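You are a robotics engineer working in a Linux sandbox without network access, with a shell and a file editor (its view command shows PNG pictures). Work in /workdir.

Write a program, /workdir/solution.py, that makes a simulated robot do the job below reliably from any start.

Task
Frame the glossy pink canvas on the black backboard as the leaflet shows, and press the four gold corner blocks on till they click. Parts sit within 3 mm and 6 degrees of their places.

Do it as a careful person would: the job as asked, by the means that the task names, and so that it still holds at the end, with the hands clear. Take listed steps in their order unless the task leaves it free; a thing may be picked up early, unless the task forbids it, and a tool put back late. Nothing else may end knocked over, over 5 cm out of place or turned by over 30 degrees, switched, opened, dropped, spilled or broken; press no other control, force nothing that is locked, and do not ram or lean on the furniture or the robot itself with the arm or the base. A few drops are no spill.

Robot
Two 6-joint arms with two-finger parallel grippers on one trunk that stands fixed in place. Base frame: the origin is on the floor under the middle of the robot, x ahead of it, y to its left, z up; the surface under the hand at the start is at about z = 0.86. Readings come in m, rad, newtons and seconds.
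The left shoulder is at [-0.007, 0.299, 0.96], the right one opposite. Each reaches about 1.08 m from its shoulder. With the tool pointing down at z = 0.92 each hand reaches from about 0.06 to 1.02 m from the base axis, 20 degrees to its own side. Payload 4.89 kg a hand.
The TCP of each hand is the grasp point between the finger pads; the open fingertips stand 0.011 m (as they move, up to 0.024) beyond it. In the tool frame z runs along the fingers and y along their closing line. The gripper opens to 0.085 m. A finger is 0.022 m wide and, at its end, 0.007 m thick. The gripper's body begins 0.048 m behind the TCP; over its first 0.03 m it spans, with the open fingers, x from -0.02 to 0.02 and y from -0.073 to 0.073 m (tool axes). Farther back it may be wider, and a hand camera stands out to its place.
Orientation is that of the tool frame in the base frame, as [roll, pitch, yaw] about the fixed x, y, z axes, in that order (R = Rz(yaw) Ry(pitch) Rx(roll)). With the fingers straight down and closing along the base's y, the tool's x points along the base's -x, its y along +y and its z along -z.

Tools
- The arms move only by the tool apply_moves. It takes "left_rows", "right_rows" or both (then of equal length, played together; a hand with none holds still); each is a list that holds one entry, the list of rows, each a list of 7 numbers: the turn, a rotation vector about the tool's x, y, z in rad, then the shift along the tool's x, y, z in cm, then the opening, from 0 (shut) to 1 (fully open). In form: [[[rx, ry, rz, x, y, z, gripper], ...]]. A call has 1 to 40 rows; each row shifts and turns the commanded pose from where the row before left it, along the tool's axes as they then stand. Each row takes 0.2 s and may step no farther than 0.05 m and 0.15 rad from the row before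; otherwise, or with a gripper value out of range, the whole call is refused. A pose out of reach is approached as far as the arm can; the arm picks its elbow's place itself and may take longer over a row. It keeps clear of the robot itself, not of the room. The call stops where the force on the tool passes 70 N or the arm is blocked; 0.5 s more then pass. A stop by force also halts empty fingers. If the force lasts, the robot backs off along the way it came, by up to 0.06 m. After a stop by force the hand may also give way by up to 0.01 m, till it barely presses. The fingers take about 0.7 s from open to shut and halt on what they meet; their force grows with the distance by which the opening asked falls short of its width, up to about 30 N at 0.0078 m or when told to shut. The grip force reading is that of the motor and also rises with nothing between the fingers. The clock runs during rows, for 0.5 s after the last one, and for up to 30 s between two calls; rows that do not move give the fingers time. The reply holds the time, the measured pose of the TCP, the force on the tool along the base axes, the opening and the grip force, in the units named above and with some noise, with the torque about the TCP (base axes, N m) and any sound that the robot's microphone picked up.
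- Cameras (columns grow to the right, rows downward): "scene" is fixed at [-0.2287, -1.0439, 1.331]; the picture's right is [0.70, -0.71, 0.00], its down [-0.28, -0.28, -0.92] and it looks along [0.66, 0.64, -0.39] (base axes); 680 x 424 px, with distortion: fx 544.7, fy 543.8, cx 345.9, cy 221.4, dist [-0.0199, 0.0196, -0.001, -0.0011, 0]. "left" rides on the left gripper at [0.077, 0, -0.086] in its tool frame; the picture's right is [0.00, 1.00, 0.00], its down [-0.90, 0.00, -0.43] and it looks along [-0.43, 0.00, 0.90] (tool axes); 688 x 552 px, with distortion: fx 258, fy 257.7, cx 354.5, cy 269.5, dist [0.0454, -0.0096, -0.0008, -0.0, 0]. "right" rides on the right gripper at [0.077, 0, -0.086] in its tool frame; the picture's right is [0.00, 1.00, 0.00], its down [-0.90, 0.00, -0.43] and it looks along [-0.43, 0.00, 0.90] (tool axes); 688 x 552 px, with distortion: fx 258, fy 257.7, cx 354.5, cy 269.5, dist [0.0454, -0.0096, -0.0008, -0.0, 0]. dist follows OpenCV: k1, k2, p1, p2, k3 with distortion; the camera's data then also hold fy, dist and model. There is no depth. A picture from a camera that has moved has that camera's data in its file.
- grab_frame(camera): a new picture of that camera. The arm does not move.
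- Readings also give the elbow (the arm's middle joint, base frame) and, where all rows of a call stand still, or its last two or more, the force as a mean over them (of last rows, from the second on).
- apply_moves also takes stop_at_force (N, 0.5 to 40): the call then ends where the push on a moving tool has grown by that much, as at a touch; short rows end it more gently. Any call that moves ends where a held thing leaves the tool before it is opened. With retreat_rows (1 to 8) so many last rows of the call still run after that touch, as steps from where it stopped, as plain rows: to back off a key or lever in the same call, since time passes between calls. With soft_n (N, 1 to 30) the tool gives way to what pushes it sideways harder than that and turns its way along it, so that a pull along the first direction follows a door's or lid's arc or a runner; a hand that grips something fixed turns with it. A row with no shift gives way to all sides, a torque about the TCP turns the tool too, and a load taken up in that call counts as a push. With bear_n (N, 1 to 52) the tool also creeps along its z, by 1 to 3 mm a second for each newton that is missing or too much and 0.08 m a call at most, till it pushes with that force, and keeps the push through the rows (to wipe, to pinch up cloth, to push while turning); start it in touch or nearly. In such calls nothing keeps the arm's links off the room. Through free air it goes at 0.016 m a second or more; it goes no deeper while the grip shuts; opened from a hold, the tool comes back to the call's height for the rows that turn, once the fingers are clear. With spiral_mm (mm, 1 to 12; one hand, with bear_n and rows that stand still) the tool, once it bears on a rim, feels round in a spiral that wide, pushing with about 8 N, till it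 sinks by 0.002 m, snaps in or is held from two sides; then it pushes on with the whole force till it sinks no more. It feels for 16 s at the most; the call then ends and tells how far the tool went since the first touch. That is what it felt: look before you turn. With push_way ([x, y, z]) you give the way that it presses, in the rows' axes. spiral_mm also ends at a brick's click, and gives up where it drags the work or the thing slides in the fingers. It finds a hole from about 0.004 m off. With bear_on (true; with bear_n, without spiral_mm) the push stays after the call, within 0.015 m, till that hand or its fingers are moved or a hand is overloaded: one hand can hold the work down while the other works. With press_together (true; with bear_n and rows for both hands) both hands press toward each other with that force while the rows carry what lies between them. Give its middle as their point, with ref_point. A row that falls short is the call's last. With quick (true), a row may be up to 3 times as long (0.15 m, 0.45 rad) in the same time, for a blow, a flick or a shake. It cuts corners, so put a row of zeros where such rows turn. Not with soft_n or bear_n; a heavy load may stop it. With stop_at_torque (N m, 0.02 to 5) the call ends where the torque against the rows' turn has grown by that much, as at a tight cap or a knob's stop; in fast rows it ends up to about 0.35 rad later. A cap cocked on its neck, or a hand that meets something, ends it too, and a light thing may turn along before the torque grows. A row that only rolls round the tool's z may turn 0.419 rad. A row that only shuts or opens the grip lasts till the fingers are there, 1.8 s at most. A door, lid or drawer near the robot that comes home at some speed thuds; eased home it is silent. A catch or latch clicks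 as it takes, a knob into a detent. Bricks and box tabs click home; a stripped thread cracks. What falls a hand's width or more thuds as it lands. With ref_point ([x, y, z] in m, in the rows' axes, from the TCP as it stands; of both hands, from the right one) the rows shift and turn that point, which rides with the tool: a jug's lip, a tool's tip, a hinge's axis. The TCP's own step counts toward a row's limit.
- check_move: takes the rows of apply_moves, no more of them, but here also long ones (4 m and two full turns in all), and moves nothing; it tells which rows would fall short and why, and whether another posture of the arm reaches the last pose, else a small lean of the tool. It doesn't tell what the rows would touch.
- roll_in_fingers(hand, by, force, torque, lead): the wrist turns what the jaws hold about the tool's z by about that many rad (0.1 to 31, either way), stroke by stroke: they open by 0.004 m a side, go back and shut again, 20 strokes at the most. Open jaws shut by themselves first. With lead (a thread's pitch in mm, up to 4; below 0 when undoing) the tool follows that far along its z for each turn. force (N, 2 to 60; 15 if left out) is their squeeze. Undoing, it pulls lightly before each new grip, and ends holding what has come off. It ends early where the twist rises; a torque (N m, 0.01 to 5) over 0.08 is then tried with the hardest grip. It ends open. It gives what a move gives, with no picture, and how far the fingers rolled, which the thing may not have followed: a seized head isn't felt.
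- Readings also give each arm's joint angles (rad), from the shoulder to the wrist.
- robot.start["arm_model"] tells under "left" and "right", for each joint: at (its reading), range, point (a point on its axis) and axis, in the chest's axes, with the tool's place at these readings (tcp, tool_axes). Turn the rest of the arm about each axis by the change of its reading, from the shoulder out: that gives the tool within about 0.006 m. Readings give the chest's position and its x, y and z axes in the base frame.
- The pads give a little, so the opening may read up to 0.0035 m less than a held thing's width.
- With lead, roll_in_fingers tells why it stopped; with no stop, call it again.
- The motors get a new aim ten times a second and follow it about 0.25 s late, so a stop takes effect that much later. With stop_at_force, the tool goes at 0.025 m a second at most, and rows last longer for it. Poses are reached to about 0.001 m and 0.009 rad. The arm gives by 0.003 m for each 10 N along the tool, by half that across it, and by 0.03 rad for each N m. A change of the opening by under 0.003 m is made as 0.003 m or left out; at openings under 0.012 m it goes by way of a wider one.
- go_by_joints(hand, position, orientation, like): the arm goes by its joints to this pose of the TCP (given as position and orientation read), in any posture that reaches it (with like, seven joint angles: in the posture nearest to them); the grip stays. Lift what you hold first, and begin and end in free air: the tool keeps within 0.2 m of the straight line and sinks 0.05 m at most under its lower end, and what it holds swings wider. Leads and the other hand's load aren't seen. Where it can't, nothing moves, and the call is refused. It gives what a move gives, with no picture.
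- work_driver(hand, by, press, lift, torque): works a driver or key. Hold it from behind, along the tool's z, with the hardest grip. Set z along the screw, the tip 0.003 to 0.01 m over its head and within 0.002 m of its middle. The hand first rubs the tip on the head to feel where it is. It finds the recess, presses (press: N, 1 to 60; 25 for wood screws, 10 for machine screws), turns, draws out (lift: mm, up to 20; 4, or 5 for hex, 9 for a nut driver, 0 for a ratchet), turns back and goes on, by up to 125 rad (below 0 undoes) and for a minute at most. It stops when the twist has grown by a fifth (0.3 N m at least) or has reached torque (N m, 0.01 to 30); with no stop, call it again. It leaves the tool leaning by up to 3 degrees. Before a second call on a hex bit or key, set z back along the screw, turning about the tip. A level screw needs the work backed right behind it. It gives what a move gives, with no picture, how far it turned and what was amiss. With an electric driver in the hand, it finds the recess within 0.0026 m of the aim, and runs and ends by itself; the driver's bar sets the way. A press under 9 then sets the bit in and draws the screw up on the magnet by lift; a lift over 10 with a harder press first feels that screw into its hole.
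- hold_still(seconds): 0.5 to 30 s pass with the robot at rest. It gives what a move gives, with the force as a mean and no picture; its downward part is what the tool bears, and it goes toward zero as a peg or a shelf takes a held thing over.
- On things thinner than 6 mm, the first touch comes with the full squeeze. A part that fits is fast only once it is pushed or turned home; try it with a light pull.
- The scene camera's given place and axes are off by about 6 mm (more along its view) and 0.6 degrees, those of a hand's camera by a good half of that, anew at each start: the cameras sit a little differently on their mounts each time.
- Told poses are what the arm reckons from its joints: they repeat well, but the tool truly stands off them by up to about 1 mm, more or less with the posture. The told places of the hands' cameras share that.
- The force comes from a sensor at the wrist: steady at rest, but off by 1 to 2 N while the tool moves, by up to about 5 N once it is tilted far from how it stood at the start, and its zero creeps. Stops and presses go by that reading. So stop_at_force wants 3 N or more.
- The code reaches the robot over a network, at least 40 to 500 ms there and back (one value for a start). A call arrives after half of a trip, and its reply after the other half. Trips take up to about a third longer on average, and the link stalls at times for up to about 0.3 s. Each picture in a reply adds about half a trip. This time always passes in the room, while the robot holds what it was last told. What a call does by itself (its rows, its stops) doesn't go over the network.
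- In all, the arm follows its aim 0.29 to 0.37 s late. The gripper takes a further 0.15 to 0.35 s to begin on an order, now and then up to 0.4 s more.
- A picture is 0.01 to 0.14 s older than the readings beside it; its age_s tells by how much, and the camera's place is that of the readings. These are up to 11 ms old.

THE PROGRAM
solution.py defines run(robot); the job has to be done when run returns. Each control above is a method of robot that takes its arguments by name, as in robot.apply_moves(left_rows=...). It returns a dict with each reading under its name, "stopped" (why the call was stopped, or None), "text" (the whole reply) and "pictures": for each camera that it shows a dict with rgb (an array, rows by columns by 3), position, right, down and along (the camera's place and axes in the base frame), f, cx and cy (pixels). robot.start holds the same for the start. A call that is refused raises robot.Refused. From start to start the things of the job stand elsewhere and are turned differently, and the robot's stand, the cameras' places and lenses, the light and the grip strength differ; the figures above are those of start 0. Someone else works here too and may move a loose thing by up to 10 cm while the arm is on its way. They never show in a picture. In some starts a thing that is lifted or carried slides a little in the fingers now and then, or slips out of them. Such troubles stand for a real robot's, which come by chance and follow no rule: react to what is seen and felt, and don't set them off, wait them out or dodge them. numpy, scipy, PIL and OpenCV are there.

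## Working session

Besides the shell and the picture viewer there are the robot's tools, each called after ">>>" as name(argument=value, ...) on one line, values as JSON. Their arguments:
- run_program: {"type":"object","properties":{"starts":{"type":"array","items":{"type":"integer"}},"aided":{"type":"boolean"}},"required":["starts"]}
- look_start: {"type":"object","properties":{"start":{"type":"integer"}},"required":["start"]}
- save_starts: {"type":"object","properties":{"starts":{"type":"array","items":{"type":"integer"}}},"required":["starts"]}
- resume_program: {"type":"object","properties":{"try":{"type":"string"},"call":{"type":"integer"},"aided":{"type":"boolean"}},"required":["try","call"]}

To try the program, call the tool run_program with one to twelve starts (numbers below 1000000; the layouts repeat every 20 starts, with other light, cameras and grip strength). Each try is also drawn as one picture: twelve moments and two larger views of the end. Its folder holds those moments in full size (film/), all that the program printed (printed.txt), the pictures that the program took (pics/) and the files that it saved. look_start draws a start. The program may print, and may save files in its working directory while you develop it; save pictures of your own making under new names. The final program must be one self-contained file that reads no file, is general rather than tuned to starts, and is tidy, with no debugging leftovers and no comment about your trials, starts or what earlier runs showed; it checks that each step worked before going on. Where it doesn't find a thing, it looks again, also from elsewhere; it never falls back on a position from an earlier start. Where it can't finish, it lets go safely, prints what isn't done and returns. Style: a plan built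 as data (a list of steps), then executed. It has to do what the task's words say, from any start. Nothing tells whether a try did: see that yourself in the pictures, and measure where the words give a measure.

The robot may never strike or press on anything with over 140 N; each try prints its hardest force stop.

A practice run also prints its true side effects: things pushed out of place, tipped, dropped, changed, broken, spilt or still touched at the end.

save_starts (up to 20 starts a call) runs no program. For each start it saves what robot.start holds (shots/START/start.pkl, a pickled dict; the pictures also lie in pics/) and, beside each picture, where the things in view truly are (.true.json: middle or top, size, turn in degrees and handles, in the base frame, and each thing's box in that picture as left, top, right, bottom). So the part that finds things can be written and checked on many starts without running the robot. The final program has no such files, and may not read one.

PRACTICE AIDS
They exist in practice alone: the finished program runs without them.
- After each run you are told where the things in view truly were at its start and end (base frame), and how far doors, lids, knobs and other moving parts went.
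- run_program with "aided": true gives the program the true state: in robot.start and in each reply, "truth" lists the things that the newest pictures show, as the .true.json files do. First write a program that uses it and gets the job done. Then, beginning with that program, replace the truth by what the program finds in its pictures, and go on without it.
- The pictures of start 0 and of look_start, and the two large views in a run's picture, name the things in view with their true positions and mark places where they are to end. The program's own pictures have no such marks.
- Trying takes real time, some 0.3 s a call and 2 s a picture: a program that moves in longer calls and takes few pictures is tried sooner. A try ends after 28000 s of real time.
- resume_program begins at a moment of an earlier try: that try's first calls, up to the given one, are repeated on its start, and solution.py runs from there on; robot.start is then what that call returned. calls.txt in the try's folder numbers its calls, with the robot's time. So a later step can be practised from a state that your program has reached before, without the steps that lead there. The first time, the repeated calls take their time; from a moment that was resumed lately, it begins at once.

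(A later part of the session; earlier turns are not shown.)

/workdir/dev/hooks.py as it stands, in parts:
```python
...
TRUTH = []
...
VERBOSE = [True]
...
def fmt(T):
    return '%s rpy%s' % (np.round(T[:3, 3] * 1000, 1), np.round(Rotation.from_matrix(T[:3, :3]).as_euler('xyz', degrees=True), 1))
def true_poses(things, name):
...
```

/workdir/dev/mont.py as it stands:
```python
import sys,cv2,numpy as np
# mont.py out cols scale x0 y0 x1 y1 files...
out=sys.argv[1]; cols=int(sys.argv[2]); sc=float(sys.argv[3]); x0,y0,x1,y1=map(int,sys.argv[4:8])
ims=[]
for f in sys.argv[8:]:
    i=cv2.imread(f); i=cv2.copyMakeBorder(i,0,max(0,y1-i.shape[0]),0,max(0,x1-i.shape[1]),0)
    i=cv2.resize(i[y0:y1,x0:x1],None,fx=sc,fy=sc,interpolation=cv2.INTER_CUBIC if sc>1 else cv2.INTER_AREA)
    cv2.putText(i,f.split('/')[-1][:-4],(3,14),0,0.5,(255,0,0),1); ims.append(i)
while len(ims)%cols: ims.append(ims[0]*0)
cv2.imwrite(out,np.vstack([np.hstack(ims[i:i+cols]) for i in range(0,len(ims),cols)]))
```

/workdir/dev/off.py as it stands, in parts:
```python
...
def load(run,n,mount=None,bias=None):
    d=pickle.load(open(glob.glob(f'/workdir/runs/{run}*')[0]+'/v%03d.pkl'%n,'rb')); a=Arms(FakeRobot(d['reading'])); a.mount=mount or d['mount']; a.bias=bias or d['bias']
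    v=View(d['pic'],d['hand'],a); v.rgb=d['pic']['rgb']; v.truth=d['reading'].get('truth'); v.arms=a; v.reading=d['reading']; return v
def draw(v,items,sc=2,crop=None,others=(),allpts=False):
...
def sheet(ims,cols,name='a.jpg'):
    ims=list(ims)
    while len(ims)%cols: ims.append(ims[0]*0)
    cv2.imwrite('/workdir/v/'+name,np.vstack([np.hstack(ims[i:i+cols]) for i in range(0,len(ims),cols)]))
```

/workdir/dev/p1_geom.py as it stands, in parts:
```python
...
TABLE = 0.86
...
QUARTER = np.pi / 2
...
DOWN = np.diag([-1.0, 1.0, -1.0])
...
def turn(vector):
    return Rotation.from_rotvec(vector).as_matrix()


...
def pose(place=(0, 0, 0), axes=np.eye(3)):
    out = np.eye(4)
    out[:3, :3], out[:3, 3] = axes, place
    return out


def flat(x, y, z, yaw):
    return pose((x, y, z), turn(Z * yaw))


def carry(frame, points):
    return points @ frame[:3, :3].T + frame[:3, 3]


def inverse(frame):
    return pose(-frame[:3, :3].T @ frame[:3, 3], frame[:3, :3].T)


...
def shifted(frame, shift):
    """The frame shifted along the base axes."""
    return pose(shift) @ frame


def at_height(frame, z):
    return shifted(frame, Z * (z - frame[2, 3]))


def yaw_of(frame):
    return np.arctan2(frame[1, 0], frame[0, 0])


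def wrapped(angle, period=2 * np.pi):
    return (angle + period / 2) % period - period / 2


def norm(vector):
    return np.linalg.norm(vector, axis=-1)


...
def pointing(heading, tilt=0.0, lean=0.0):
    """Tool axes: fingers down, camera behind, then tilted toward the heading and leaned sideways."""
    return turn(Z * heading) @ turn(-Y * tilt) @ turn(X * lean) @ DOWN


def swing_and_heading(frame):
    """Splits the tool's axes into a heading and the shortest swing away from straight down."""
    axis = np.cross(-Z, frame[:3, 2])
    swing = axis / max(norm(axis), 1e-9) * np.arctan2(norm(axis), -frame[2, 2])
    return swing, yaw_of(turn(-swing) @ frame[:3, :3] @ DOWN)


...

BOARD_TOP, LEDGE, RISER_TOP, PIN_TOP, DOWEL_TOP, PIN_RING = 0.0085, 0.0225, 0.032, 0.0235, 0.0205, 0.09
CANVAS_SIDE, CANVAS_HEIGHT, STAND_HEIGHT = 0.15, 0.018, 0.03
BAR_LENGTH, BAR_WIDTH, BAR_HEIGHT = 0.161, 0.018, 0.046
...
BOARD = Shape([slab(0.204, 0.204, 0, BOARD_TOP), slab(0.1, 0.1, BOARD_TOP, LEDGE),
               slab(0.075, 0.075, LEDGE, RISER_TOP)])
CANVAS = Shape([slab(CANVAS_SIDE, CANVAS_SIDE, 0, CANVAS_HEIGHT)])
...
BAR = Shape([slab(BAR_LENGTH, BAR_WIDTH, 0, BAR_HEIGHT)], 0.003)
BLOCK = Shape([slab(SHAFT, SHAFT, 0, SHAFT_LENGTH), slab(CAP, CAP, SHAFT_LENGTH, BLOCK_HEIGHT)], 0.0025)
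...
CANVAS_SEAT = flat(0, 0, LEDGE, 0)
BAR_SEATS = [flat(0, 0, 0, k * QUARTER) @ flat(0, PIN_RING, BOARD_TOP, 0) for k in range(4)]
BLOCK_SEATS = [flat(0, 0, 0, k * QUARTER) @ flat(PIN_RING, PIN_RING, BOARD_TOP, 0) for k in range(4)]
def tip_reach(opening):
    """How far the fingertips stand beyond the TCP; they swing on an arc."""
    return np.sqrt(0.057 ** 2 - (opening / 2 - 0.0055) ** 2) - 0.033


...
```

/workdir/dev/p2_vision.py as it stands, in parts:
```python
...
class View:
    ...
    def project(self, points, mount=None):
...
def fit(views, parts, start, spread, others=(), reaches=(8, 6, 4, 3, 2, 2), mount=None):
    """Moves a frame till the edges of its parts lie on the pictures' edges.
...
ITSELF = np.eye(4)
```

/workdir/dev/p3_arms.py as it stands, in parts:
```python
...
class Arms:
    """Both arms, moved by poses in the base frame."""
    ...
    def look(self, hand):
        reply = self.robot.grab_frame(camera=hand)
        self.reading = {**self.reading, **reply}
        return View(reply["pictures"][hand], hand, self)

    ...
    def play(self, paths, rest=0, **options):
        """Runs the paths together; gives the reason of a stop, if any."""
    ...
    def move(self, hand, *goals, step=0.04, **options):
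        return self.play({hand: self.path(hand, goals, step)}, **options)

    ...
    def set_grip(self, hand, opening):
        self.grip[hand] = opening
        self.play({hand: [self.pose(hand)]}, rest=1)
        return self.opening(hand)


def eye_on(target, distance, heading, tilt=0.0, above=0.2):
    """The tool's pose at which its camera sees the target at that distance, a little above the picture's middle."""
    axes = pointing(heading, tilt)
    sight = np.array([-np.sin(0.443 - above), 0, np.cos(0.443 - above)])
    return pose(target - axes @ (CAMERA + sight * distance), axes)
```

View /workdir/start0/pics/000_scene.png

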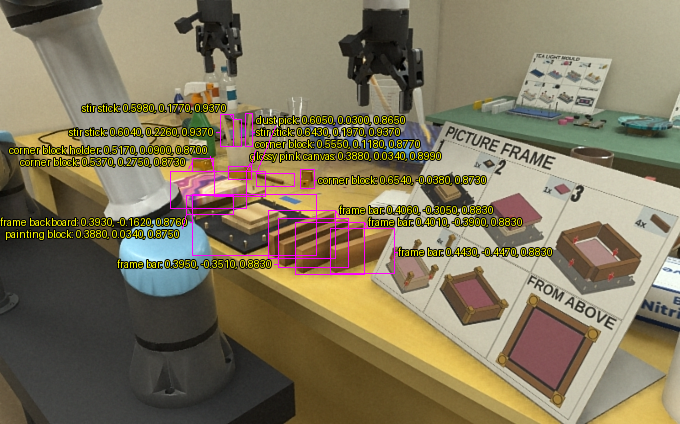

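```bash
cd /workdir; ls runs/006_start0 runs/006_start0/film; ls shots/0 shots/0/pics; python3 -c "
import json
d=json.load(open('shots/0/pics/000_scene.true.json'))
print(type(d))
for t in (d if isinstance(d,list) else d.get('things',d)): print(t)
"; tail -30 runs/006_start0/calls.txt
```

```text
runs/006_start0:
calls.txt
film
film.png
pics
printed.txt
solution.py
v001.pkl
v002.pkl
v003.pkl
v004.pkl
v005.pkl
v006.pkl
v007.pkl
v008.pkl
v009.pkl
v010.pkl
v011.pkl
v012.pkl
v013.pkl
v014.pkl
v015.pkl
v016.pkl
v017.pkl
v018.pkl

runs/006_start0/film:
00_39s.png
01_49s.png
02_64s.png
03_77s.png
04_89s.png
05_102s.png
06_121s.png
07_135s.png
08_151s.png
09_169s.png
10_189s.png
11_200s.png
shots/0:
pics
start.pkl

shots/0/pics:
000_left.json
000_left.png
000_left.true.json
000_right.json
000_right.png
000_right.true.json
000_scene.json
000_scene.png
000_scene.true.json
<class 'dict'>
{'name': 'frame backboard', 'centre': [0.393, -0.162, 0.876], 'size': [0.204, 0.204, 0.033], 'yaw': -90.0, 'tilt': 0, 'foot_top_z': [0.86, 0.893], 'box': [192, 194, 316, 255]}
{'name': 'glossy pink canvas', 'centre': [0.388, 0.034, 0.899], 'size': [0.15, 0.15, 0.018], 'yaw': -89.0, 'tilt': 0, 'foot_top_z': [0.89, 0.908], 'box': [170, 171, 246, 208]}
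{'name': 'frame bar', 'centre': [0.406, -0.305, 0.883], 'size': [0.161, 0.018, 0.046], 'yaw': 0.0, 'tilt': 0, 'foot_top_z': [0.86, 0.906], 'box': [268, 210, 335, 258]}
{'name': 'frame bar', 'centre': [0.395, -0.351, 0.883], 'size': [0.161, 0.018, 0.046], 'yaw': -3.0, 'tilt': 0, 'foot_top_z': [0.86, 0.906], 'box': [278, 218, 348, 267]}
{'name': 'frame bar', 'centre': [0.401, -0.39, 0.883], 'size': [0.161, 0.018, 0.046], 'yaw': 0.0, 'tilt': 0, 'foot_top_z': [0.86, 0.906], 'box': [295, 222, 364, 274]}
{'name': 'frame bar', 'centre': [0.443, -0.447, 0.883], 'size': [0.161, 0.018, 0.046], 'yaw': -12.0, 'tilt': 0, 'foot_top_z': [0.86, 0.906], 'box': [330, 228, 394, 273]}
{'name': 'corner block', 'centre': [0.555, 0.118, 0.877], 'size': [0.03, 0.03, 0.057], 'yaw': -15.0, 'tilt': 94, 'foot_top_z': [0.86, 0.894], 'box': [228, 166, 251, 179]}
{'name': 'corner block', 'centre': [0.537, 0.275, 0.873], 'size': [0.03, 0.03, 0.057], 'yaw': 98.0, 'tilt': 84, 'foot_top_z': [0.855, 0.891], 'box': [192, 158, 213, 171]}
{'name': 'corner block', 'centre': [0.342, 0.2, 0.873], 'size': [0.03, 0.03, 0.057], 'yaw': -116.0, 'tilt': 84, 'foot_top_z': [0.855, 0.891]}
{'name': 'corner block', 'centre': [0.654, -0.038, 0.873], 'size': [0.03, 0.03, 0.057], 'yaw': -141.0, 'tilt': 84, 'foot_top_z': [0.855, 0.891], 'box': [300, 169, 314, 188]}
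{'name': 'stir stick', 'centre': [0.598, 0.177, 0.937], 'size': [0.016, 0.003, 0.15], 'yaw': -35.0, 'tilt': 14, 'foot_top_z': [0.864, 1.01], 'box': [233, 119, 241, 146]}
{'name': 'painting block', 'centre': [0.388, 0.034, 0.875], 'size': [0.1, 0.1, 0.03], 'yaw': -89.0, 'tilt': 0, 'foot_top_z': [0.86, 0.89], 'box': [186, 195, 233, 214]}
{'name': 'corner block holder', 'centre': [0.517, 0.09, 0.87], 'size': [0.208, 0.04, 0.02], 'yaw': -90.0, 'tilt': 0, 'foot_top_z': [0.86, 0.88], 'box': [214, 171, 265, 196]}
{'name': 'stir stick', 'centre': [0.604, 0.226, 0.937], 'size': [0.016, 0.003, 0.15], 'yaw': -157.0, 'tilt': 13, 'foot_top_z': [0.864, 1.011], 'box': [220, 114, 233, 146]}
{'name': 'stir stick', 'centre': [0.643, 0.197, 0.937], 'size': [0.016, 0.003, 0.15], 'yaw': 82.0, 'tilt': 14, 'foot_top_z': [0.864, 1.011], 'box': [245, 113, 252, 146]}
{'name': 'dust pick', 'centre': [0.605, 0.03, 0.865], 'size': [0.011, 0.011, 0.14], 'yaw': 94.0, 'tilt': 90, 'foot_top_z': [0.86, 0.871], 'box': [256, 173, 294, 186]}
129 166.2 s apply_moves
130 166.4 s grab_frame
131 169.0 s apply_moves
132 169.2 s grab_frame
133 170.2 s apply_moves
134 171.1 s apply_moves
135 172.0 s apply_moves
136 173.4 s apply_moves
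137 174.7 s apply_moves
138 175.8 s apply_moves
139 175.9 s grab_frame
140 179.1 s apply_moves
141 179.2 s grab_frame
142 180.6 s apply_moves
143 181.6 s apply_moves
144 182.5 s apply_moves
145 183.8 s apply_moves
146 185.3 s apply_moves
147 185.5 s grab_frame
148 188.9 s apply_moves
149 189.0 s grab_frame
150 190.1 s apply_moves
151 191.0 s apply_moves
152 191.9 s apply_moves
153 193.6 s apply_moves
154 195.0 s apply_moves
155 196.1 s apply_moves
156 196.2 s grab_frame
157 199.8 s apply_moves
158 200.0 s grab_frame
```

```bash
cd /workdir/dev; cat > build.sh <<'E'
#!/bin/bash
# build.sh file... : library + given pieces -> solution.py
cd /workdir/dev; L="p1_geom.py p2_vision.py"; [ -f p2b_find.py ] && L="$L p2b_find.py"
cat $L p3_arms.py "$@" > ../solution.py; python3 -m py_compile ../solution.py
E
chmod +x build.sh
cat > e6.py <<'E'
def preset(a):
    a.mount['left'][:]=[0.0018,0.0007,0.0003,-0.0007,0.0031,0.0012]; a.mount['right'][:]=[-0.0043,0.0015,-0.006,-0.0007,0.0009,0.0035]
    a.bias['left'][:]=[-.0007,.001,.0015]; a.bias['right'][:]=[.0007,-.001,.0007]
def tr(name,near):
    t=min([t for t in TRUTH if t['name']==name],key=lambda t:norm(np.array(t['centre'])-near[:3,3])); print('TRUE',name,t['centre'],t['yaw'],t['tilt'])
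def run(robot):
    a = Arms(robot); preset(a); h='right'; VERBOSE[0]=False
    board=flat(.3905,-.171,.86,-.002)
    a.move('left',at_height(a.pose('left'),1.1),pose((.38,.2,1.14),pointing(0)))
    a.move(h,at_height(a.pose(h),1.0))
    parts=[(BOARD,ITSELF)]
    bars=[flat(.406,-.305,.86,0),flat(.395,-.351,.86,-.05),flat(.401,-.39,.86,0),flat(.443,-.447,.86,-.21)]
    for k,(bar,seat,o) in enumerate(zip(bars,(2,1,0,3),((0,0),(0,.002),(.002,0),(0,0)))):
        G=pose((0,0,BAR_HEIGHT-.012+tip_reach(.018)),DOWN)
        a.grip[h]=.034
        a.move(h,at_height(a.pose(h),.99),shifted(bar@G,Z*.05)); v=a.look(h)
        bar,s=fit([v],[(BAR,ITSELF)],bar,(.005,.005,.0003,.002,.002,.03),[(BAR,b) for b in bars[k+1:]])
        a.move(h,bar@G,step=.02); a.set_grip(h,0)
        a.move(h,shifted(a.pose(h),Z*.06),step=.02)
        S=BAR_SEATS[seat]
        if abs(yaw_of(board@S))>2: S=S@flat(0,0,0,np.pi)
        a.move(h,at_height(board@S@G,.98),shifted(board@S@G,Z*.017))
        def measure():
            v=a.look(h); cv=(CANVAS,board@CANVAS_SEAT)
            held,s1=fit([v],[(BAR,ITSELF)],v.tool@inverse(G),(.004,.001,.002,.005,.02,.005))
            b,s2=fit([v],parts,board,(.005,.005,.002,.008,.008,.03),[cv,(BAR,held)])
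            print(v.number,'inhand',fmt(inverse(v.tool@inverse(G))@held),'%.2f'%s1,'board',fmt(b),'%.2f'%s2,'rel',fmt(inverse(b@S)@held)); return v,held,b
        v,held,b=measure(); tr('frame bar',a.pose(h))
        seatp=b@S; seatp=flat(*seatp[:3,3],yaw_of(seatp))
        goal=seatp@pose((*o,0))@inverse(held)@v.tool
        a.move(h,shifted(goal,Z*.015)); v,held,b=measure()
        VERBOSE[0]=True
        a.move(h,shifted(goal,-Z*.002),step=.003,stop_at_force=4)
        print('  height',(a.pose(h)[2,3]-goal[2,3])*1000, a.reading['right_torque'])
        a.play({h:[a.pose(h)]},rest=5,bear_n=12,spiral_mm=3)
        print('  rel to goal',fmt(inverse(goal)@a.pose(h)), a.reading['right_torque'])
        if k==0: print({k:x for k,x in a.reading.items() if not k.startswith('left') and k not in('truth','text')})
        VERBOSE[0]=False
        v,held,b=measure()
        a.set_grip(h,.028); a.move(h,shifted(a.pose(h),Z*.05)); v=a.look(h); tr('frame bar',board@S); tr('frame backboard',board)
        parts.append((BAR,S)); board=flat(*b[:2,3],TABLE,yaw_of(b))
    a.move(h,eye_on(board[:3,3]+Z*.02,.24,0,-.15)); v=a.look(h)
E
./build.sh hooks.py e6.py
```

```text
(no output)
```

>>> resume_program(try="005_start0", call=54, aided=true)

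```text
start 0: the program ran to its end; ended at 184 s after 64 calls; force stops 0; side effects: none; picture: runs/007_start0/film.png
truly, at the start (base frame, m): frame backboard middle [0.393, -0.162, 0.876], turned -90.0 degrees; glossy pink canvas middle [0.388, 0.034, 0.899], turned -89.0 degrees; frame bar middle [0.406, -0.305, 0.883], turned 0.0 degrees; frame bar middle [0.395, -0.351, 0.883], turned -3.0 degrees; frame bar middle [0.401, -0.39, 0.883], turned 0.0 degrees; frame bar middle [0.443, -0.447, 0.883], turned -12.0 degrees; corner block middle [0.555, 0.118, 0.877], turned -15.0 degrees; corner block middle [0.537, 0.275, 0.873], turned 98.0 degrees; corner block middle [0.342, 0.2, 0.873], turned -116.0 degrees; corner block middle [0.654, -0.038, 0.873], turned -141.0 degrees; stir stick middle [0.598, 0.177, 0.937], turned -35.0 degrees; painting block middle [0.388, 0.034, 0.875], turned -89.0 degrees; corner block holder middle [0.517, 0.09, 0.87], turned -90.0 degrees; stir stick middle [0.604, 0.226, 0.937], turned -157.0 degrees; stir stick middle [0.643, 0.197, 0.937], turned 82.0 degrees; dust pick middle [0.605, 0.03, 0.865], turned 94.0 degrees
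truly, at the end (base frame, m): frame backboard middle [0.393, -0.17, 0.876], turned -90.0 degrees; glossy pink canvas middle [0.392, -0.171, 0.892], turned -89.0 degrees; frame bar middle [0.392, -0.261, 0.892], turned 0.0 degrees; frame bar middle [0.302, -0.17, 0.892], turned 90.0 degrees; frame bar middle [0.393, -0.079, 0.892], turned -1.0 degrees; frame bar middle [0.482, -0.173, 0.904], turned -90.0 degrees; corner block middle [0.555, 0.118, 0.877], turned -15.0 degrees; corner block middle [0.537, 0.275, 0.873], turned 98.0 degrees; corner block middle [0.342, 0.2, 0.873], turned -116.0 degrees; corner block middle [0.654, -0.038, 0.873], turned -141.0 degrees; painting block middle [0.388, 0.034, 0.875], turned -89.0 degrees; alcohol spray bottle trigger middle [0.62, 0.341, 1.04], turned to -0.0 degrees (shut 0.0, open 20.0); stir stick middle [0.598, 0.177, 0.937], turned -35.0 degrees; stir stick middle [0.604, 0.226, 0.937], turned -157.0 degrees; corner block holder middle [0.517, 0.09, 0.87], turned -90.0 degrees; dust pick middle [0.605, 0.03, 0.865], turned 94.0 degrees
truly, parts that move: brush case lid turns from 0 (shut) to 105 (open) degrees: -0 at the start, -0 to -0 on the way, -0 at the end; alcohol spray bottle trigger turns from 0 (shut) to 20 (open) degrees: -0 at the start, -0 to -0 on the way, -0 at the end
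, -0.17, 0.876] -90.0 0
12 inhand [0.6 0.4 0.4] rpy[-0.   0.1 -0.1] 0.98 board [ 391.1 -171.1  861.3] rpy[ 0.5  0.  -0.7] 0.94 rel [ 0.4 -0.1 14.1] rpy[-0.6  0.3  0.1]
TRUE frame bar [0.394, -0.082, 0.907] 0.0 1
13 inhand [0.3 0.4 0.6] rpy[-0.   0.1 -0.1] 0.98 board [ 391.  -171.4  861.2] rpy[ 0.5  0.  -0.8] 0.93 rel [ 2.1  0.2 15.4] rpy[-0.3 -0.1  0. ]
   t150 r [394.  -81.9 938.8] e[ 0.5 -0.2 12.8] F[-0.2, -0.2, 0.5] op 18.0 stop_at_force stopped in row 4 (right hand): the force on the tool changed by as much as was asked; the commanded pose now lies on the row's line, as far along as the tool got
  height 10.77961739589195 [0.08, -0.07, 0.01]
   t156 r [391.1 -80.3 926.5] e[ -2.9   1.6 -12.3] F[0.4, 0.2, 1.3] op 18.0 bear_n spiral_mm the right tool went since the first touch: [-0.003, 0.0016, -0.0123] stopped in row 5 (right hand): it sank and bears again, or is held from two sides; the commanded pose is now the measured one
  rel to goal [2.4 1.3 1.5] rpy[-0.3 -0.2 -0.1] [0.07, -0.04, 0.01]
14 inhand [0.2 0.3 0.9] rpy[-0.   0.3 -0.2] 0.97 board [ 391.  -171.5  861. ] rpy[ 0.4 -0.  -0.7] 0.92 rel [-0.5  1.9 -0.7] rpy[-0.1  0.  -0. ]
TRUE frame bar [0.392, -0.079, 0.892] -1.0 0
TRUE frame backboard [0.393, -0.17, 0.876] -90.0 0
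17 inhand [-0.1 -0.4 -1.2] rpy[ 0.  -0.3 -0.3] 0.66 board [ 390.8 -169.7  861. ] rpy[ 0.3 -0.2 -0.8] 0.93 rel [-0.   0.8 21. ] rpy[-0.2 -0.6 -0.2]
TRUE frame bar [0.482, -0.173, 0.918] -91.0 15
18 inhand [-0.1 -0.3 -0.6] rpy[ 0.  -0.3 -0.3] 0.67 board [ 390.9 -169.6  861.3] rpy[ 0.2 -0.2 -0.7] 0.94 rel [-0.5  0.8 20.2] rpy[ 0.2 -0.1 -0.3]
   t172 r [ 481.6 -172.1  946.2] e[ 0.4 -0.7 19.3] F[-0.6, -0.8, -0.3] op 18.0 stop_at_force stopped in row 3 (right hand): the force on the tool changed by as much as was asked; the commanded pose now lies on the row's line, as far along as the tool got
  height 17.257785308316453 [0.13, -0.09, 0.03]
   t178 r [ 482.3 -175.3  931.6] e[  0.7  -3.2 -14.6] F[-0.5, -0.5, 1.5] op 18.0 bear_n spiral_mm the right tool went since the first touch: [0.0009, -0.0032, -0.0146] stopped in row 5 (right hand): it sank and bears again, or is held from two sides; the commanded pose is now the measured one
  rel to goal [-3.9  1.1 -2.7] rpy[-0.3  6.4 -0.4] [0.06, -0.07, 0.01]
19 inhand [-0.2 -0.7  0. ] rpy[ 0.  -0.6 -0.1] 0.90 board [ 390.2 -169.1  860.2] rpy[-0.2  0.1 -0.8] 0.84 rel [-1.9  1.7  5.7] rpy[0.5 6.3 0.7]
TRUE frame bar [0.482, -0.173, 0.904] -90.0 2
TRUE frame backboard [0.393, -0.17, 0.876] -90.0 0
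```

```bash
cd /workdir; cut -c1-900 runs/007_start0/printed.txt | head -30
```

```text
2 inhand [ 0.  -0.1  2.1] rpy[0.  0.5 0. ] 0.97 board [ 390.7 -170.8  860. ] rpy[ 0.  -0.   0.1] 0.99 rel [-1.4  0.2 18.8] rpy[-0.2  0.5 -0.2]
TRUE frame bar [0.39, -0.26, 0.908] 0.0 0
3 inhand [-0.2 -0.   1.3] rpy[ 0.   0.  -0.1] 0.88 board [ 390.6 -170.7  860. ] rpy[0.  0.  0.1] 0.99 rel [ 0.4 -0.5 14.5] rpy[ 0.1 -0.4  0.2]
   t97 r [ 390.9 -261.7  937.4] e[ 0.6 -1.1 15.1] F[-0.2, -0.9, -1.1] op 18.0 stop_at_force stopped in row 3 (right hand): the force on the tool changed by as much as was asked; the commanded pose now lies on the row's line, as far along as the tool got
  height 13.091526827622491 [0.01, -0.05, 0.01]
   t100 r [ 391.6 -261.8  926.9] e[  0.7  -0.1 -10.5] F[-0.8, -0.4, 1.1] op 18.0 bear_n spiral_mm the right tool went since the first touch: [0.0006, -0.0001, -0.01] stopped in row 5 (right hand): it sank and bears again, or is held from two sides; the commanded pose is now the measured one
  rel to goal [-1.3 -1.2 -2.6] rpy[ 0.2  0.5 -0. ] [0.07, -0.14, 0.01]
{'stopped': 'stopped in row 5 (right hand): it sank and bears again, or is held from two sides; the commanded pose is now the measured one', 'clock': 99.5, 'right_position': [0.3909, -0.2608, 0.9262], 'right_orientation': [-3.138, 0.0, -3.14], 'right_wrist_force': [-0.8, -0.4, 1.1], 'right_mean force': [-1.45, -1.15, 5.16], 'right_torque': [0.07, -0.14, 0.01], 'right_opening': 0.018, 'right_grip_force': 29.8, 'right_joint angles': [0.077, -0.215, 0.0, 2.342, 2.126, 1.574, 0.077], 'right_elbow': [-0.031, -0.4199, 1.3751], "right joints allow a turn about the tool's z of": [2.967, -3.142], 'the right tool went since the first touch': [0.0006, -0.0001, -0.01], 'chest position': [-0.0, -0.0001, 0.9603], 'chest axes':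 [[1.0, 0.0, 0.0], [0.0, 1.0, 0.0], [0.0, 0.0, 1.0]], 'stopped in row 5 (right hand)': 'it sank and bears again, or is held from two sides; the commanded pose is now the measured
4 inhand [-0.5  0.   1.1] rpy[-0.   0.4 -0. ] 0.97 board [ 391.  -170.8  860. ] rpy[ 0.  -0.   0.1] 0.99 rel [-0.1 -1.1  1.7] rpy[-0.2  0.4 -0.1]
TRUE frame bar [0.392, -0.261, 0.892] 0.0 0
TRUE frame backboard [0.391, -0.171, 0.876] -90.0 0
7 inhand [1.7 0.1 0.4] rpy[-0.   0.3 -0.2] 0.98 board [ 391.1 -171.6  859.5] rpy[ 0.7  0.2 -0.2] 0.94 rel [ 2.6  0.5 17.2] rpy[ 0.1  0.8 -0.2]
TRUE frame bar [0.301, -0.169, 0.908] 90.0 1
8 inhand [1.8 0.5 0.3] rpy[-0.   0.3 -0.2] 0.98 board [ 391.  -171.4  860.2] rpy[ 0.3  0.3 -0.1] 0.96 rel [-0.4  1.  13.9] rpy[-0.4  0.9  0.2]
   t116 r [ 299.4 -173.7  927.8] e[ 0.1 -0.3  4. ] F[0.1, -0.1, -1.1] op 18.0 stop_at_force stopped in row 6 (right hand): the force on the tool changed by as much as was asked; the commanded pose now lies on the row's line, as far along as the tool got
  height 2.016171981570558 [0.1, -0.02, 0.01]
   t133 r [ 302.2 -172.3  925.1] e[ 2.8  1.4 -2.7] F[-5.2, 1.9, 6.7] op 18.0 bear_n spiral_mm the right tool went since the first touch: [0.0027, 0.0013, -0.0012]
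  rel to goal [-1.1 -2.9  0.7] rpy[-0.2 -0.2 -0.2] [-0.01, 0.07, -0.08]
9 inhand [1.1 0.6 1.7] rpy[-0.   0.8 -0.4] 0.97 board [ 392.1 -172.   860.1] rpy[-0.2  0.  -0.5] 0.96 rel [0.5 0.7 0.3] rpy[0.1 0.1 0.3]
TRUE frame bar [0.302, -0.17, 0.892] 90.0 0
TRUE frame backboard [0.393, -0.17, 0.876] -90.0 0
12 inhand [0.6 0.4 0.4] rpy[-0.   0.1 -0.1] 0.98 board [ 391.1 -171.1  861.3] rpy[ 0.5  0.  -0.7] 0.94 rel [ 0.4 -0.1 14.1] rpy[-0.6  0.3  0.1]
TRUE frame bar [0.394, -0.082, 0.907] 0.0 1
13 inhand [0.3 0.4 0.6] rpy[-0.   0.1 -0.1] 0.98 board [ 391.  -171.4  861.2] rpy[ 0.5  0.  -0.8] 0.93 rel [ 2.1  0.2 15.4] rpy[-0.3 -0.1  0. ]
   t150 r [394.  -81.9 938.8] e[ 0.5 -0.2 12.8] F[-0.2, -0.2, 0.5] op 18.0 stop_at_force stopped in row 4 (right hand): the force on the tool changed by as much as was asked; the commanded pose now lies on the row's line, as far along as the tool got
  height 10.77961739589195 [0.08, -0.07, 0.01]
   t156 r [391.1 -80.3 926.5] e[ -2.9   1.6 -12.3] F[0.4, 0.2, 1.3] op 18.0 bear_n spiral_mm the right tool went since the first touch: [-0.003, 0.0016, -0.0123] stopped in row 5 (right hand): it sank and bears again, or is held from two sides; the commanded pose is now the measured one
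  rel to goal [2.4 1.3 1.5] rpy[-0.3 -0.2 -0.1] [0.07, -0.04, 0.01]
14 inhand [0.2 0.3 0.9] rpy[-0.   0.3 -0.2] 0.97 board [ 391.  -171.5  861. ] rpy[ 0.4 -0.  -0.7] 0.92 rel [-0.5  1.9 -0.7] rpy[-0.1  0.  -0. ]
TRUE frame bar [0.392, -0.079, 0.892] -1.0 0
```

```bash
cd /workdir; python3 - <<'E'
exec(open('/workdir/dev/off.py').read())
ims=[]
for n in (3,13,17,21):
    v=load('007',n); ims.append(draw(v,[],1))
sheet(ims,2)
E
```

```text
(no output)
```

View /workdir/v/a.jpg

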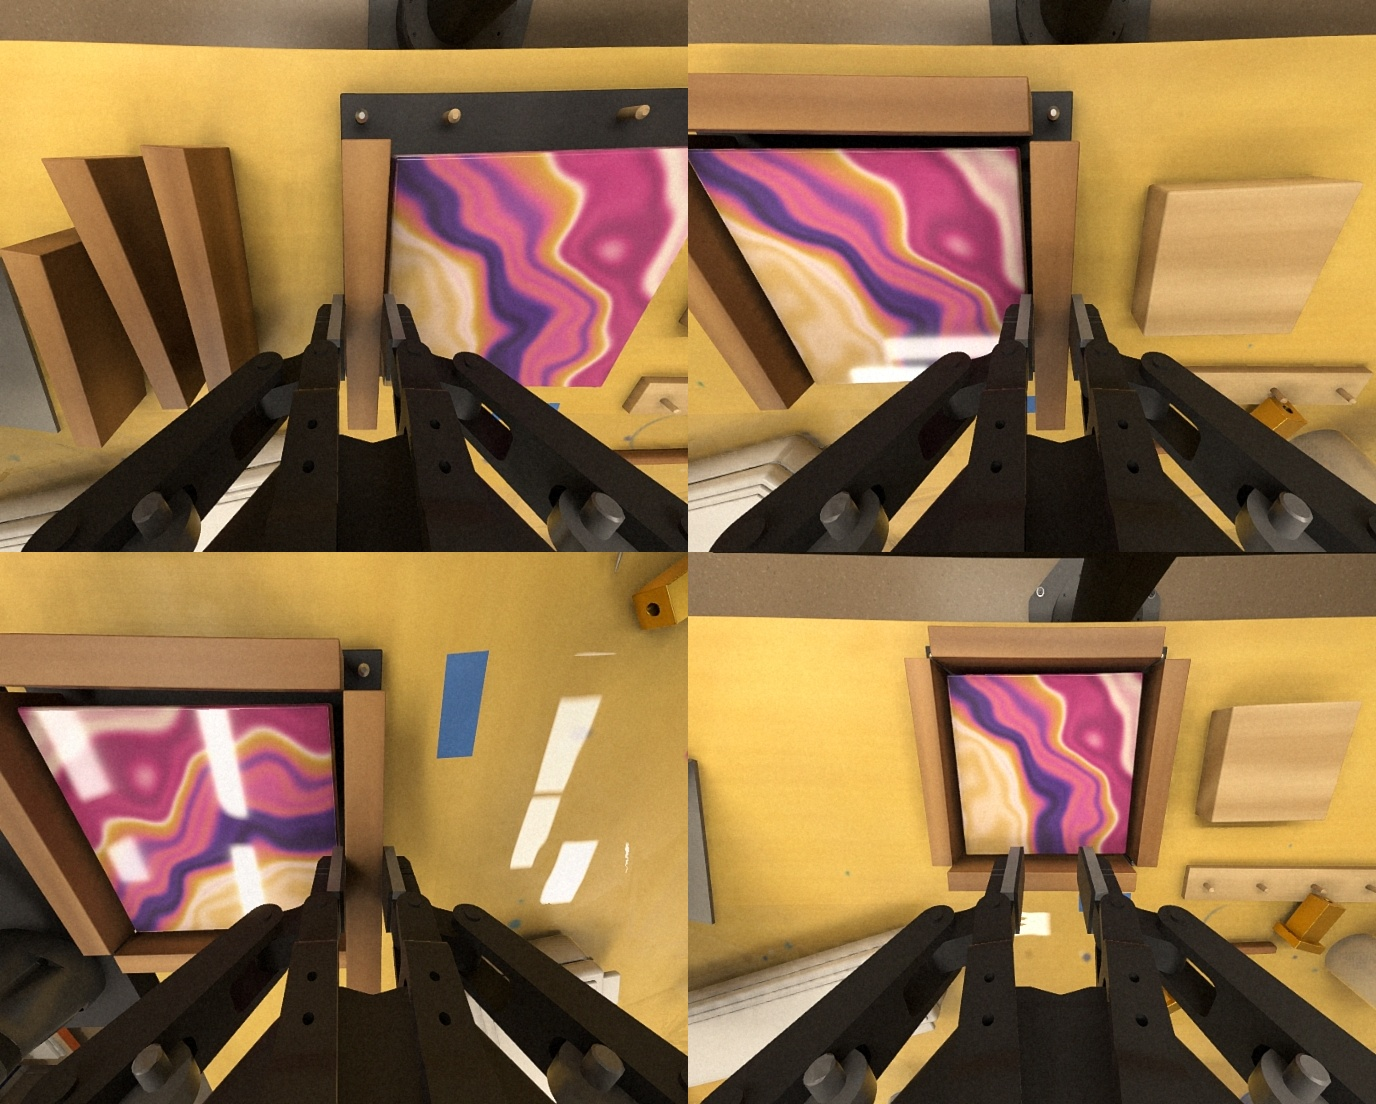

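```bash
cd /workdir; cat > dev/m3.py <<'E'
exec(open('/workdir/dev/off.py').read())
def rect(v,T,z,x0,x1,y0,y1,res=0.0001):
    xs=np.arange(x0,x1,res); ys=np.arange(y0,y1,res); P=np.stack([*np.meshgrid(xs,ys),np.full((len(ys),len(xs)),z)],-1)
    im=cv2.remap(v.rgb[:,:,::-1],v.project(carry(T,P)).astype(np.float32),None,cv2.INTER_CUBIC)
    return np.clip(255*(im/255.)**.6,0,255).astype(np.uint8)
ims=[]
for n,c in ((3,(-1,-1)),(8,(-1,-1)),(13,(-1,1)),(18,(1,1))):
    v=load('007',n); b=flat(.391,-.171,.86,0)
    held=v.tool@inverse(pose((0,0,BAR_HEIGHT-.012+tip_reach(.018)),DOWN))
    b,s=fit([v],[(BOARD,ITSELF)]+[(BAR,BAR_SEATS[k]) for k in (2,1,0)[:(3,8,13,18).index(n)]],b,(.005,.005,.002,.008,.008,.03),[(CANVAS,b@CANVAS_SEAT),(BAR,held)]); print(fmt(b),s)
    for z in (BOARD_TOP,PIN_TOP):
        im=rect(v,b,z,c[0]*.09-.017,c[0]*.09+.017,c[1]*.09-.017,c[1]*.09+.017)[:340,:340].copy()
        cv2.circle(im,(170,170),30,(0,0,255),1); cv2.rectangle(im,(50,50),(290,290),(255,0,0),1); ims.append(im)
sheet(ims[0::2]+ims[1::2],4)
E
python3 dev/m3.py; python3 dev/mont.py v/b.jpg 4 0.5 0 0 680 424 runs/007_start0/film/0[4-9]*.png runs/007_start0/film/1*.png
```

```text
[ 390.6 -170.7  860. ] rpy[-0.   0.   0.1] 0.9876363370876593
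[ 391.  -171.4  860.1] rpy[ 0.4  0.3 -0.1] 0.9665908125972807
[ 390.9 -171.3  861.2] rpy[ 0.4 -0.2 -0.5] 0.9126244972279791
[ 390.9 -169.6  861.3] rpy[ 0.2 -0.2 -0.7] 0.9422514855113204
```

View /workdir/v/a.jpg

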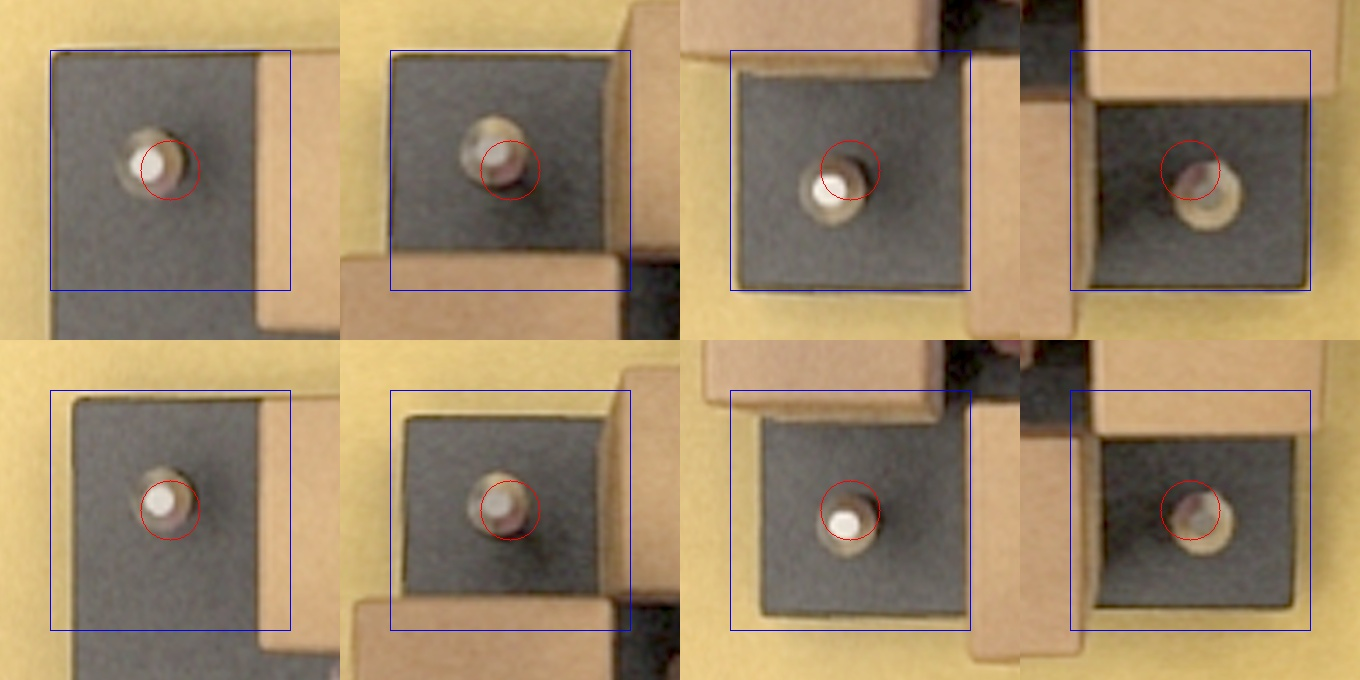

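View /workdir/v/b.jpg

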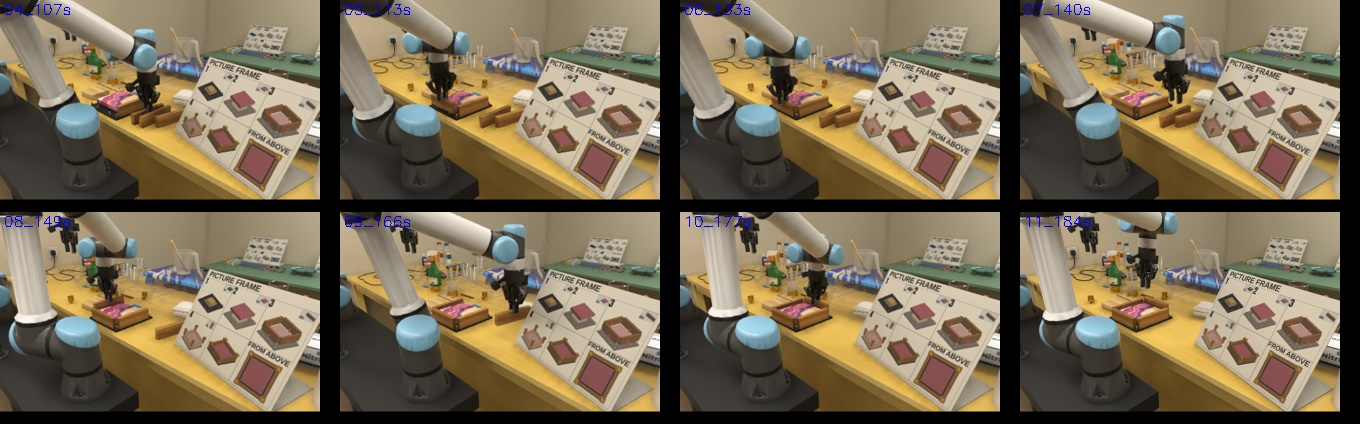

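```bash
cd /workdir/dev; sed -i 's/0.0235, 0.0205, 0.09$/0.0235, 0.0205, 0.091/' p1_geom.py; grep -n "PIN_RING =" p1_geom.py
cat > e7.py <<'E'
def preset(a):
    a.mount['left'][:]=[0.0018,0.0007,0.0003,-0.0007,0.0031,0.0012]; a.mount['right'][:]=[-0.0043,0.0015,-0.006,-0.0007,0.0009,0.0035]
    a.bias['left'][:]=[-.0007,.001,.0015]; a.bias['right'][:]=[.0007,-.001,.0007]
def tr(name,near):
    t=min([t for t in TRUTH if t['name']==name],key=lambda t:norm(np.array(t['centre'])-near[:3,3])); print('TRUE',name,t['centre'],t['yaw'],t['tilt'])
def run(robot):
    a = Arms(robot); preset(a); h='right'; VERBOSE[0]=False
    board=flat(.3905,-.171,.86,-.002)
    a.move('left',at_height(a.pose('left'),1.1),pose((.38,.2,1.14),pointing(0)))
    a.move(h,at_height(a.pose(h),1.0))
    parts=[(BOARD,ITSELF)]
    bars=[flat(.406,-.305,.86,0),flat(.395,-.351,.86,-.05),flat(.401,-.39,.86,0),flat(.443,-.447,.86,-.21)]
    for k,(bar,seat) in enumerate(zip(bars,(2,1,0,3))):
        G=pose((0,0,BAR_HEIGHT-.012+tip_reach(.018)),DOWN)
        a.grip[h]=.034
        a.move(h,at_height(a.pose(h),.99),shifted(bar@G,Z*.05)); v=a.look(h)
        bar,s=fit([v],[(BAR,ITSELF)],bar,(.005,.005,.0003,.002,.002,.03),[(BAR,b) for b in bars[k+1:]])
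        a.move(h,bar@G,step=.02); a.set_grip(h,0)
        a.move(h,shifted(a.pose(h),Z*.07),step=.02)
        S=BAR_SEATS[seat]; out=(board@S)[:3,1]
        if abs(yaw_of(board@S))>2: S=S@flat(0,0,0,np.pi)
        a.move(h,at_height(shifted(board@S@G,out*.005),.995),shifted(board@S@G,Z*.018+out*.005))
        def measure():
            v=a.look(h); cv=(CANVAS,board@CANVAS_SEAT)
            held,s1=fit([v],[(BAR,ITSELF)],v.tool@inverse(G),(.004,.001,.002,.005,.02,.005))
            b,s2=fit([v],parts,board,(.005,.005,.002,.008,.008,.03),[cv,(BAR,held)])
            print(v.number,'inhand',fmt(inverse(v.tool@inverse(G))@held),'%.2f'%s1,'board','%.2f'%s2,'rel',fmt(inverse(b@S)@held)); return v,held,b
        v,held,b=measure()
        seatp=b@S; seatp=flat(*seatp[:3,3],yaw_of(seatp))
        goal=seatp@inverse(held)@v.tool
        a.move(h,shifted(goal,Z*.016)); v,held,b=measure()
        a.move(h,shifted(goal,-Z*.002),step=.003,stop_at_force=5)
        height=a.pose(h)[2,3]-goal[2,3]; print('  height',height*1000)
        if height>.007:
            a.play({h:[a.pose(h)]},rest=5,bear_n=12,spiral_mm=3)
            print('  rel to goal',fmt(inverse(goal)@a.pose(h)), a.reading['stopped'])
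        v,held,b=measure()
        a.set_grip(h,.028); a.move(h,shifted(a.pose(h),Z*.05)); v=a.look(h); tr('frame bar',board@S)
        parts.append((BAR,S)); board=flat(*b[:2,3],TABLE,yaw_of(b))
    a.move(h,eye_on(board[:3,3]+Z*.02,.24,0,-.15)); v=a.look(h); print(fmt(board))
    # blocks
    VERBOSE[0]=True
    a.move('right',pose((.4,-.3,1.08),pointing(0)))
    for blk,seat in (((.342,.2,.873,-116,84),1),((.537,.275,.873,98,84),0)):
        g,t='left','right'
        B=true_poses([dict(name='corner block',centre=blk[:3],yaw=blk[3],tilt=blk[4])],'corner block')[0]
        axis=B[:3,2]; az=wrapped(np.arctan2(axis[1],axis[0]),np.pi) 
        if seat==0: az=wrapped(az+np.pi)
        def grasp(B): return pose(carry(B,np.array([0,0,.022]))+Z*(tip_reach(.02)-.003),pointing(az))
        a.grip[g]=.04
        a.move(g,at_height(a.pose(g),1.05),at_height(grasp(B),1.05),shifted(grasp(B),Z*.05)); v=a.look(g)
        B,s=fit([v],[(BLOCK,ITSELF)],B,(.001,.005,.005,.05,.03,.03)); print('block',fmt(B),s)
        a.move(g,shifted(grasp(B),Z*.018)); a.move(g,grasp(B),step=.005,stop_at_force=6); a.set_grip(g,0)
        G=inverse(B)@a.pose(g)
        a.move(g,at_height(a.pose(g),1.0),step=.02); v=a.look(g)
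        B,s=fit([v],[(BLOCK,ITSELF)],v.tool@inverse(G),(.003,.002,.003,.03,.06,.03)); print('inhand',fmt(G@inverse(v.tool)@B),s); G=inverse(B)@v.tool
        capside=np.sign(v.tool[:3,0]@B[:3,2])
        Pg=pose((.38,.03,1.02),pointing(QUARTER*capside,-capside*np.pi/4))
        a.move(g,Pg); v=a.look(g)
        B,s=fit([v],[(BLOCK,ITSELF)],v.tool@inverse(G),(.003,.002,.003,.03,.06,.03)); print('inhand',fmt(G@inverse(v.tool)@B),s,capside)
        T=[pose((0,0,.046+tip_reach(.03)),turn(Z*k*QUARTER)@DOWN) for k in range(4)]
        T=min(T,key=lambda T:(B@T)[0,0])
        a.grip[t]=.048
        a.move(t,B@T@pose((0,0,-.12)),B@T@pose((0,0,-.04))); v=a.look(t)
        B2,s=fit([v],[(BLOCK,ITSELF)],B,(.003,.003,.003,.02,.02,.02)); print('taker sees',fmt(inverse(B)@B2),s)
        a.move(t,B2@T,step=.008,stop_at_force=8); a.look(g); a.set_grip(t,0); a.set_grip(g,.045)
        a.move(g,a.pose(g)@pose((0,0,-.05))); v=a.look(t); vg=a.look(g)
        B,s=fit([v],[(BLOCK,ITSELF)],v.tool@inverse(T),(.003,.003,.003,.02,.02,.02)); print('taker holds',fmt(T@inverse(v.tool)@B),s)
        a.move(g,pose((.38,.25,1.1),pointing(0)))
        S=BLOCK_SEATS[seat]; out=(board@S)[:3,:3]@np.array([1,1,0])
        S=min([S@flat(0,0,0,k*QUARTER) for k in range(4)],key=lambda S:abs(swing_and_heading(board@S@T)[1]))
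        a.move(t,at_height(shifted(board@S@T,out*.004),1.02),shifted(board@S@T,Z*.021+out*.004))
        def measure():
            v=a.look(t); cv=(CANVAS,board@CANVAS_SEAT)
            held,s1=fit([v],[(BLOCK,ITSELF)],v.tool@inverse(T),(.002,.002,.002,.015,.015,.01))
            b,s2=fit([v],parts,board,(.005,.005,.002,.008,.008,.03),[cv,(BLOCK,held)])
            print(v.number,'inhand',fmt(inverse(v.tool@inverse(T))@held),'%.2f'%s1,'board',fmt(b),'%.2f'%s2,'rel',fmt(inverse(b@S)@held)); return v,held,b
        v,held,b=measure()
        seatp=b@S; seatp=flat(*seatp[:3,3],yaw_of(seatp)); goal=seatp@inverse(held)@v.tool
        a.move(t,shifted(goal,Z*.019)); v,held,b=measure()
        a.move(t,shifted(goal,-Z*.002),step=.003,stop_at_force=5)
        height=a.pose(t)[2,3]-goal[2,3]; print('  height',height*1000)
        if height>.011:
            a.play({t:[a.pose(t)]},rest=5,bear_n=12,spiral_mm=3); print('  rel to goal',fmt(inverse(goal)@a.pose(t)))
        measure(); tr('corner block',board@S)
        a.set_grip(t,.042); a.move(t,shifted(a.pose(t),Z*.025)); a.set_grip(t,0); a.look(t); tr('corner block',board@S)
        a.move(t,shifted(goal,Z*.008),step=.003,stop_at_force=4)
        for f in (10,20,30):
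            a.play({t:[a.pose(t)]},rest=10,bear_n=f); print('  height',(a.pose(t)[2,3]-goal[2,3])*1000)
        a.move(t,shifted(a.pose(t),Z*.07)); a.look(t); tr('corner block',board@S)
        a.move(t,pose((.4,-.3,1.08),pointing(0)))
E
./build.sh hooks.py e7.py
```

```text
131:BOARD_TOP, LEDGE, RISER_TOP, PIN_TOP, DOWEL_TOP, PIN_RING = 0.0085, 0.0225, 0.032, 0.0235, 0.0205, 0.091
```

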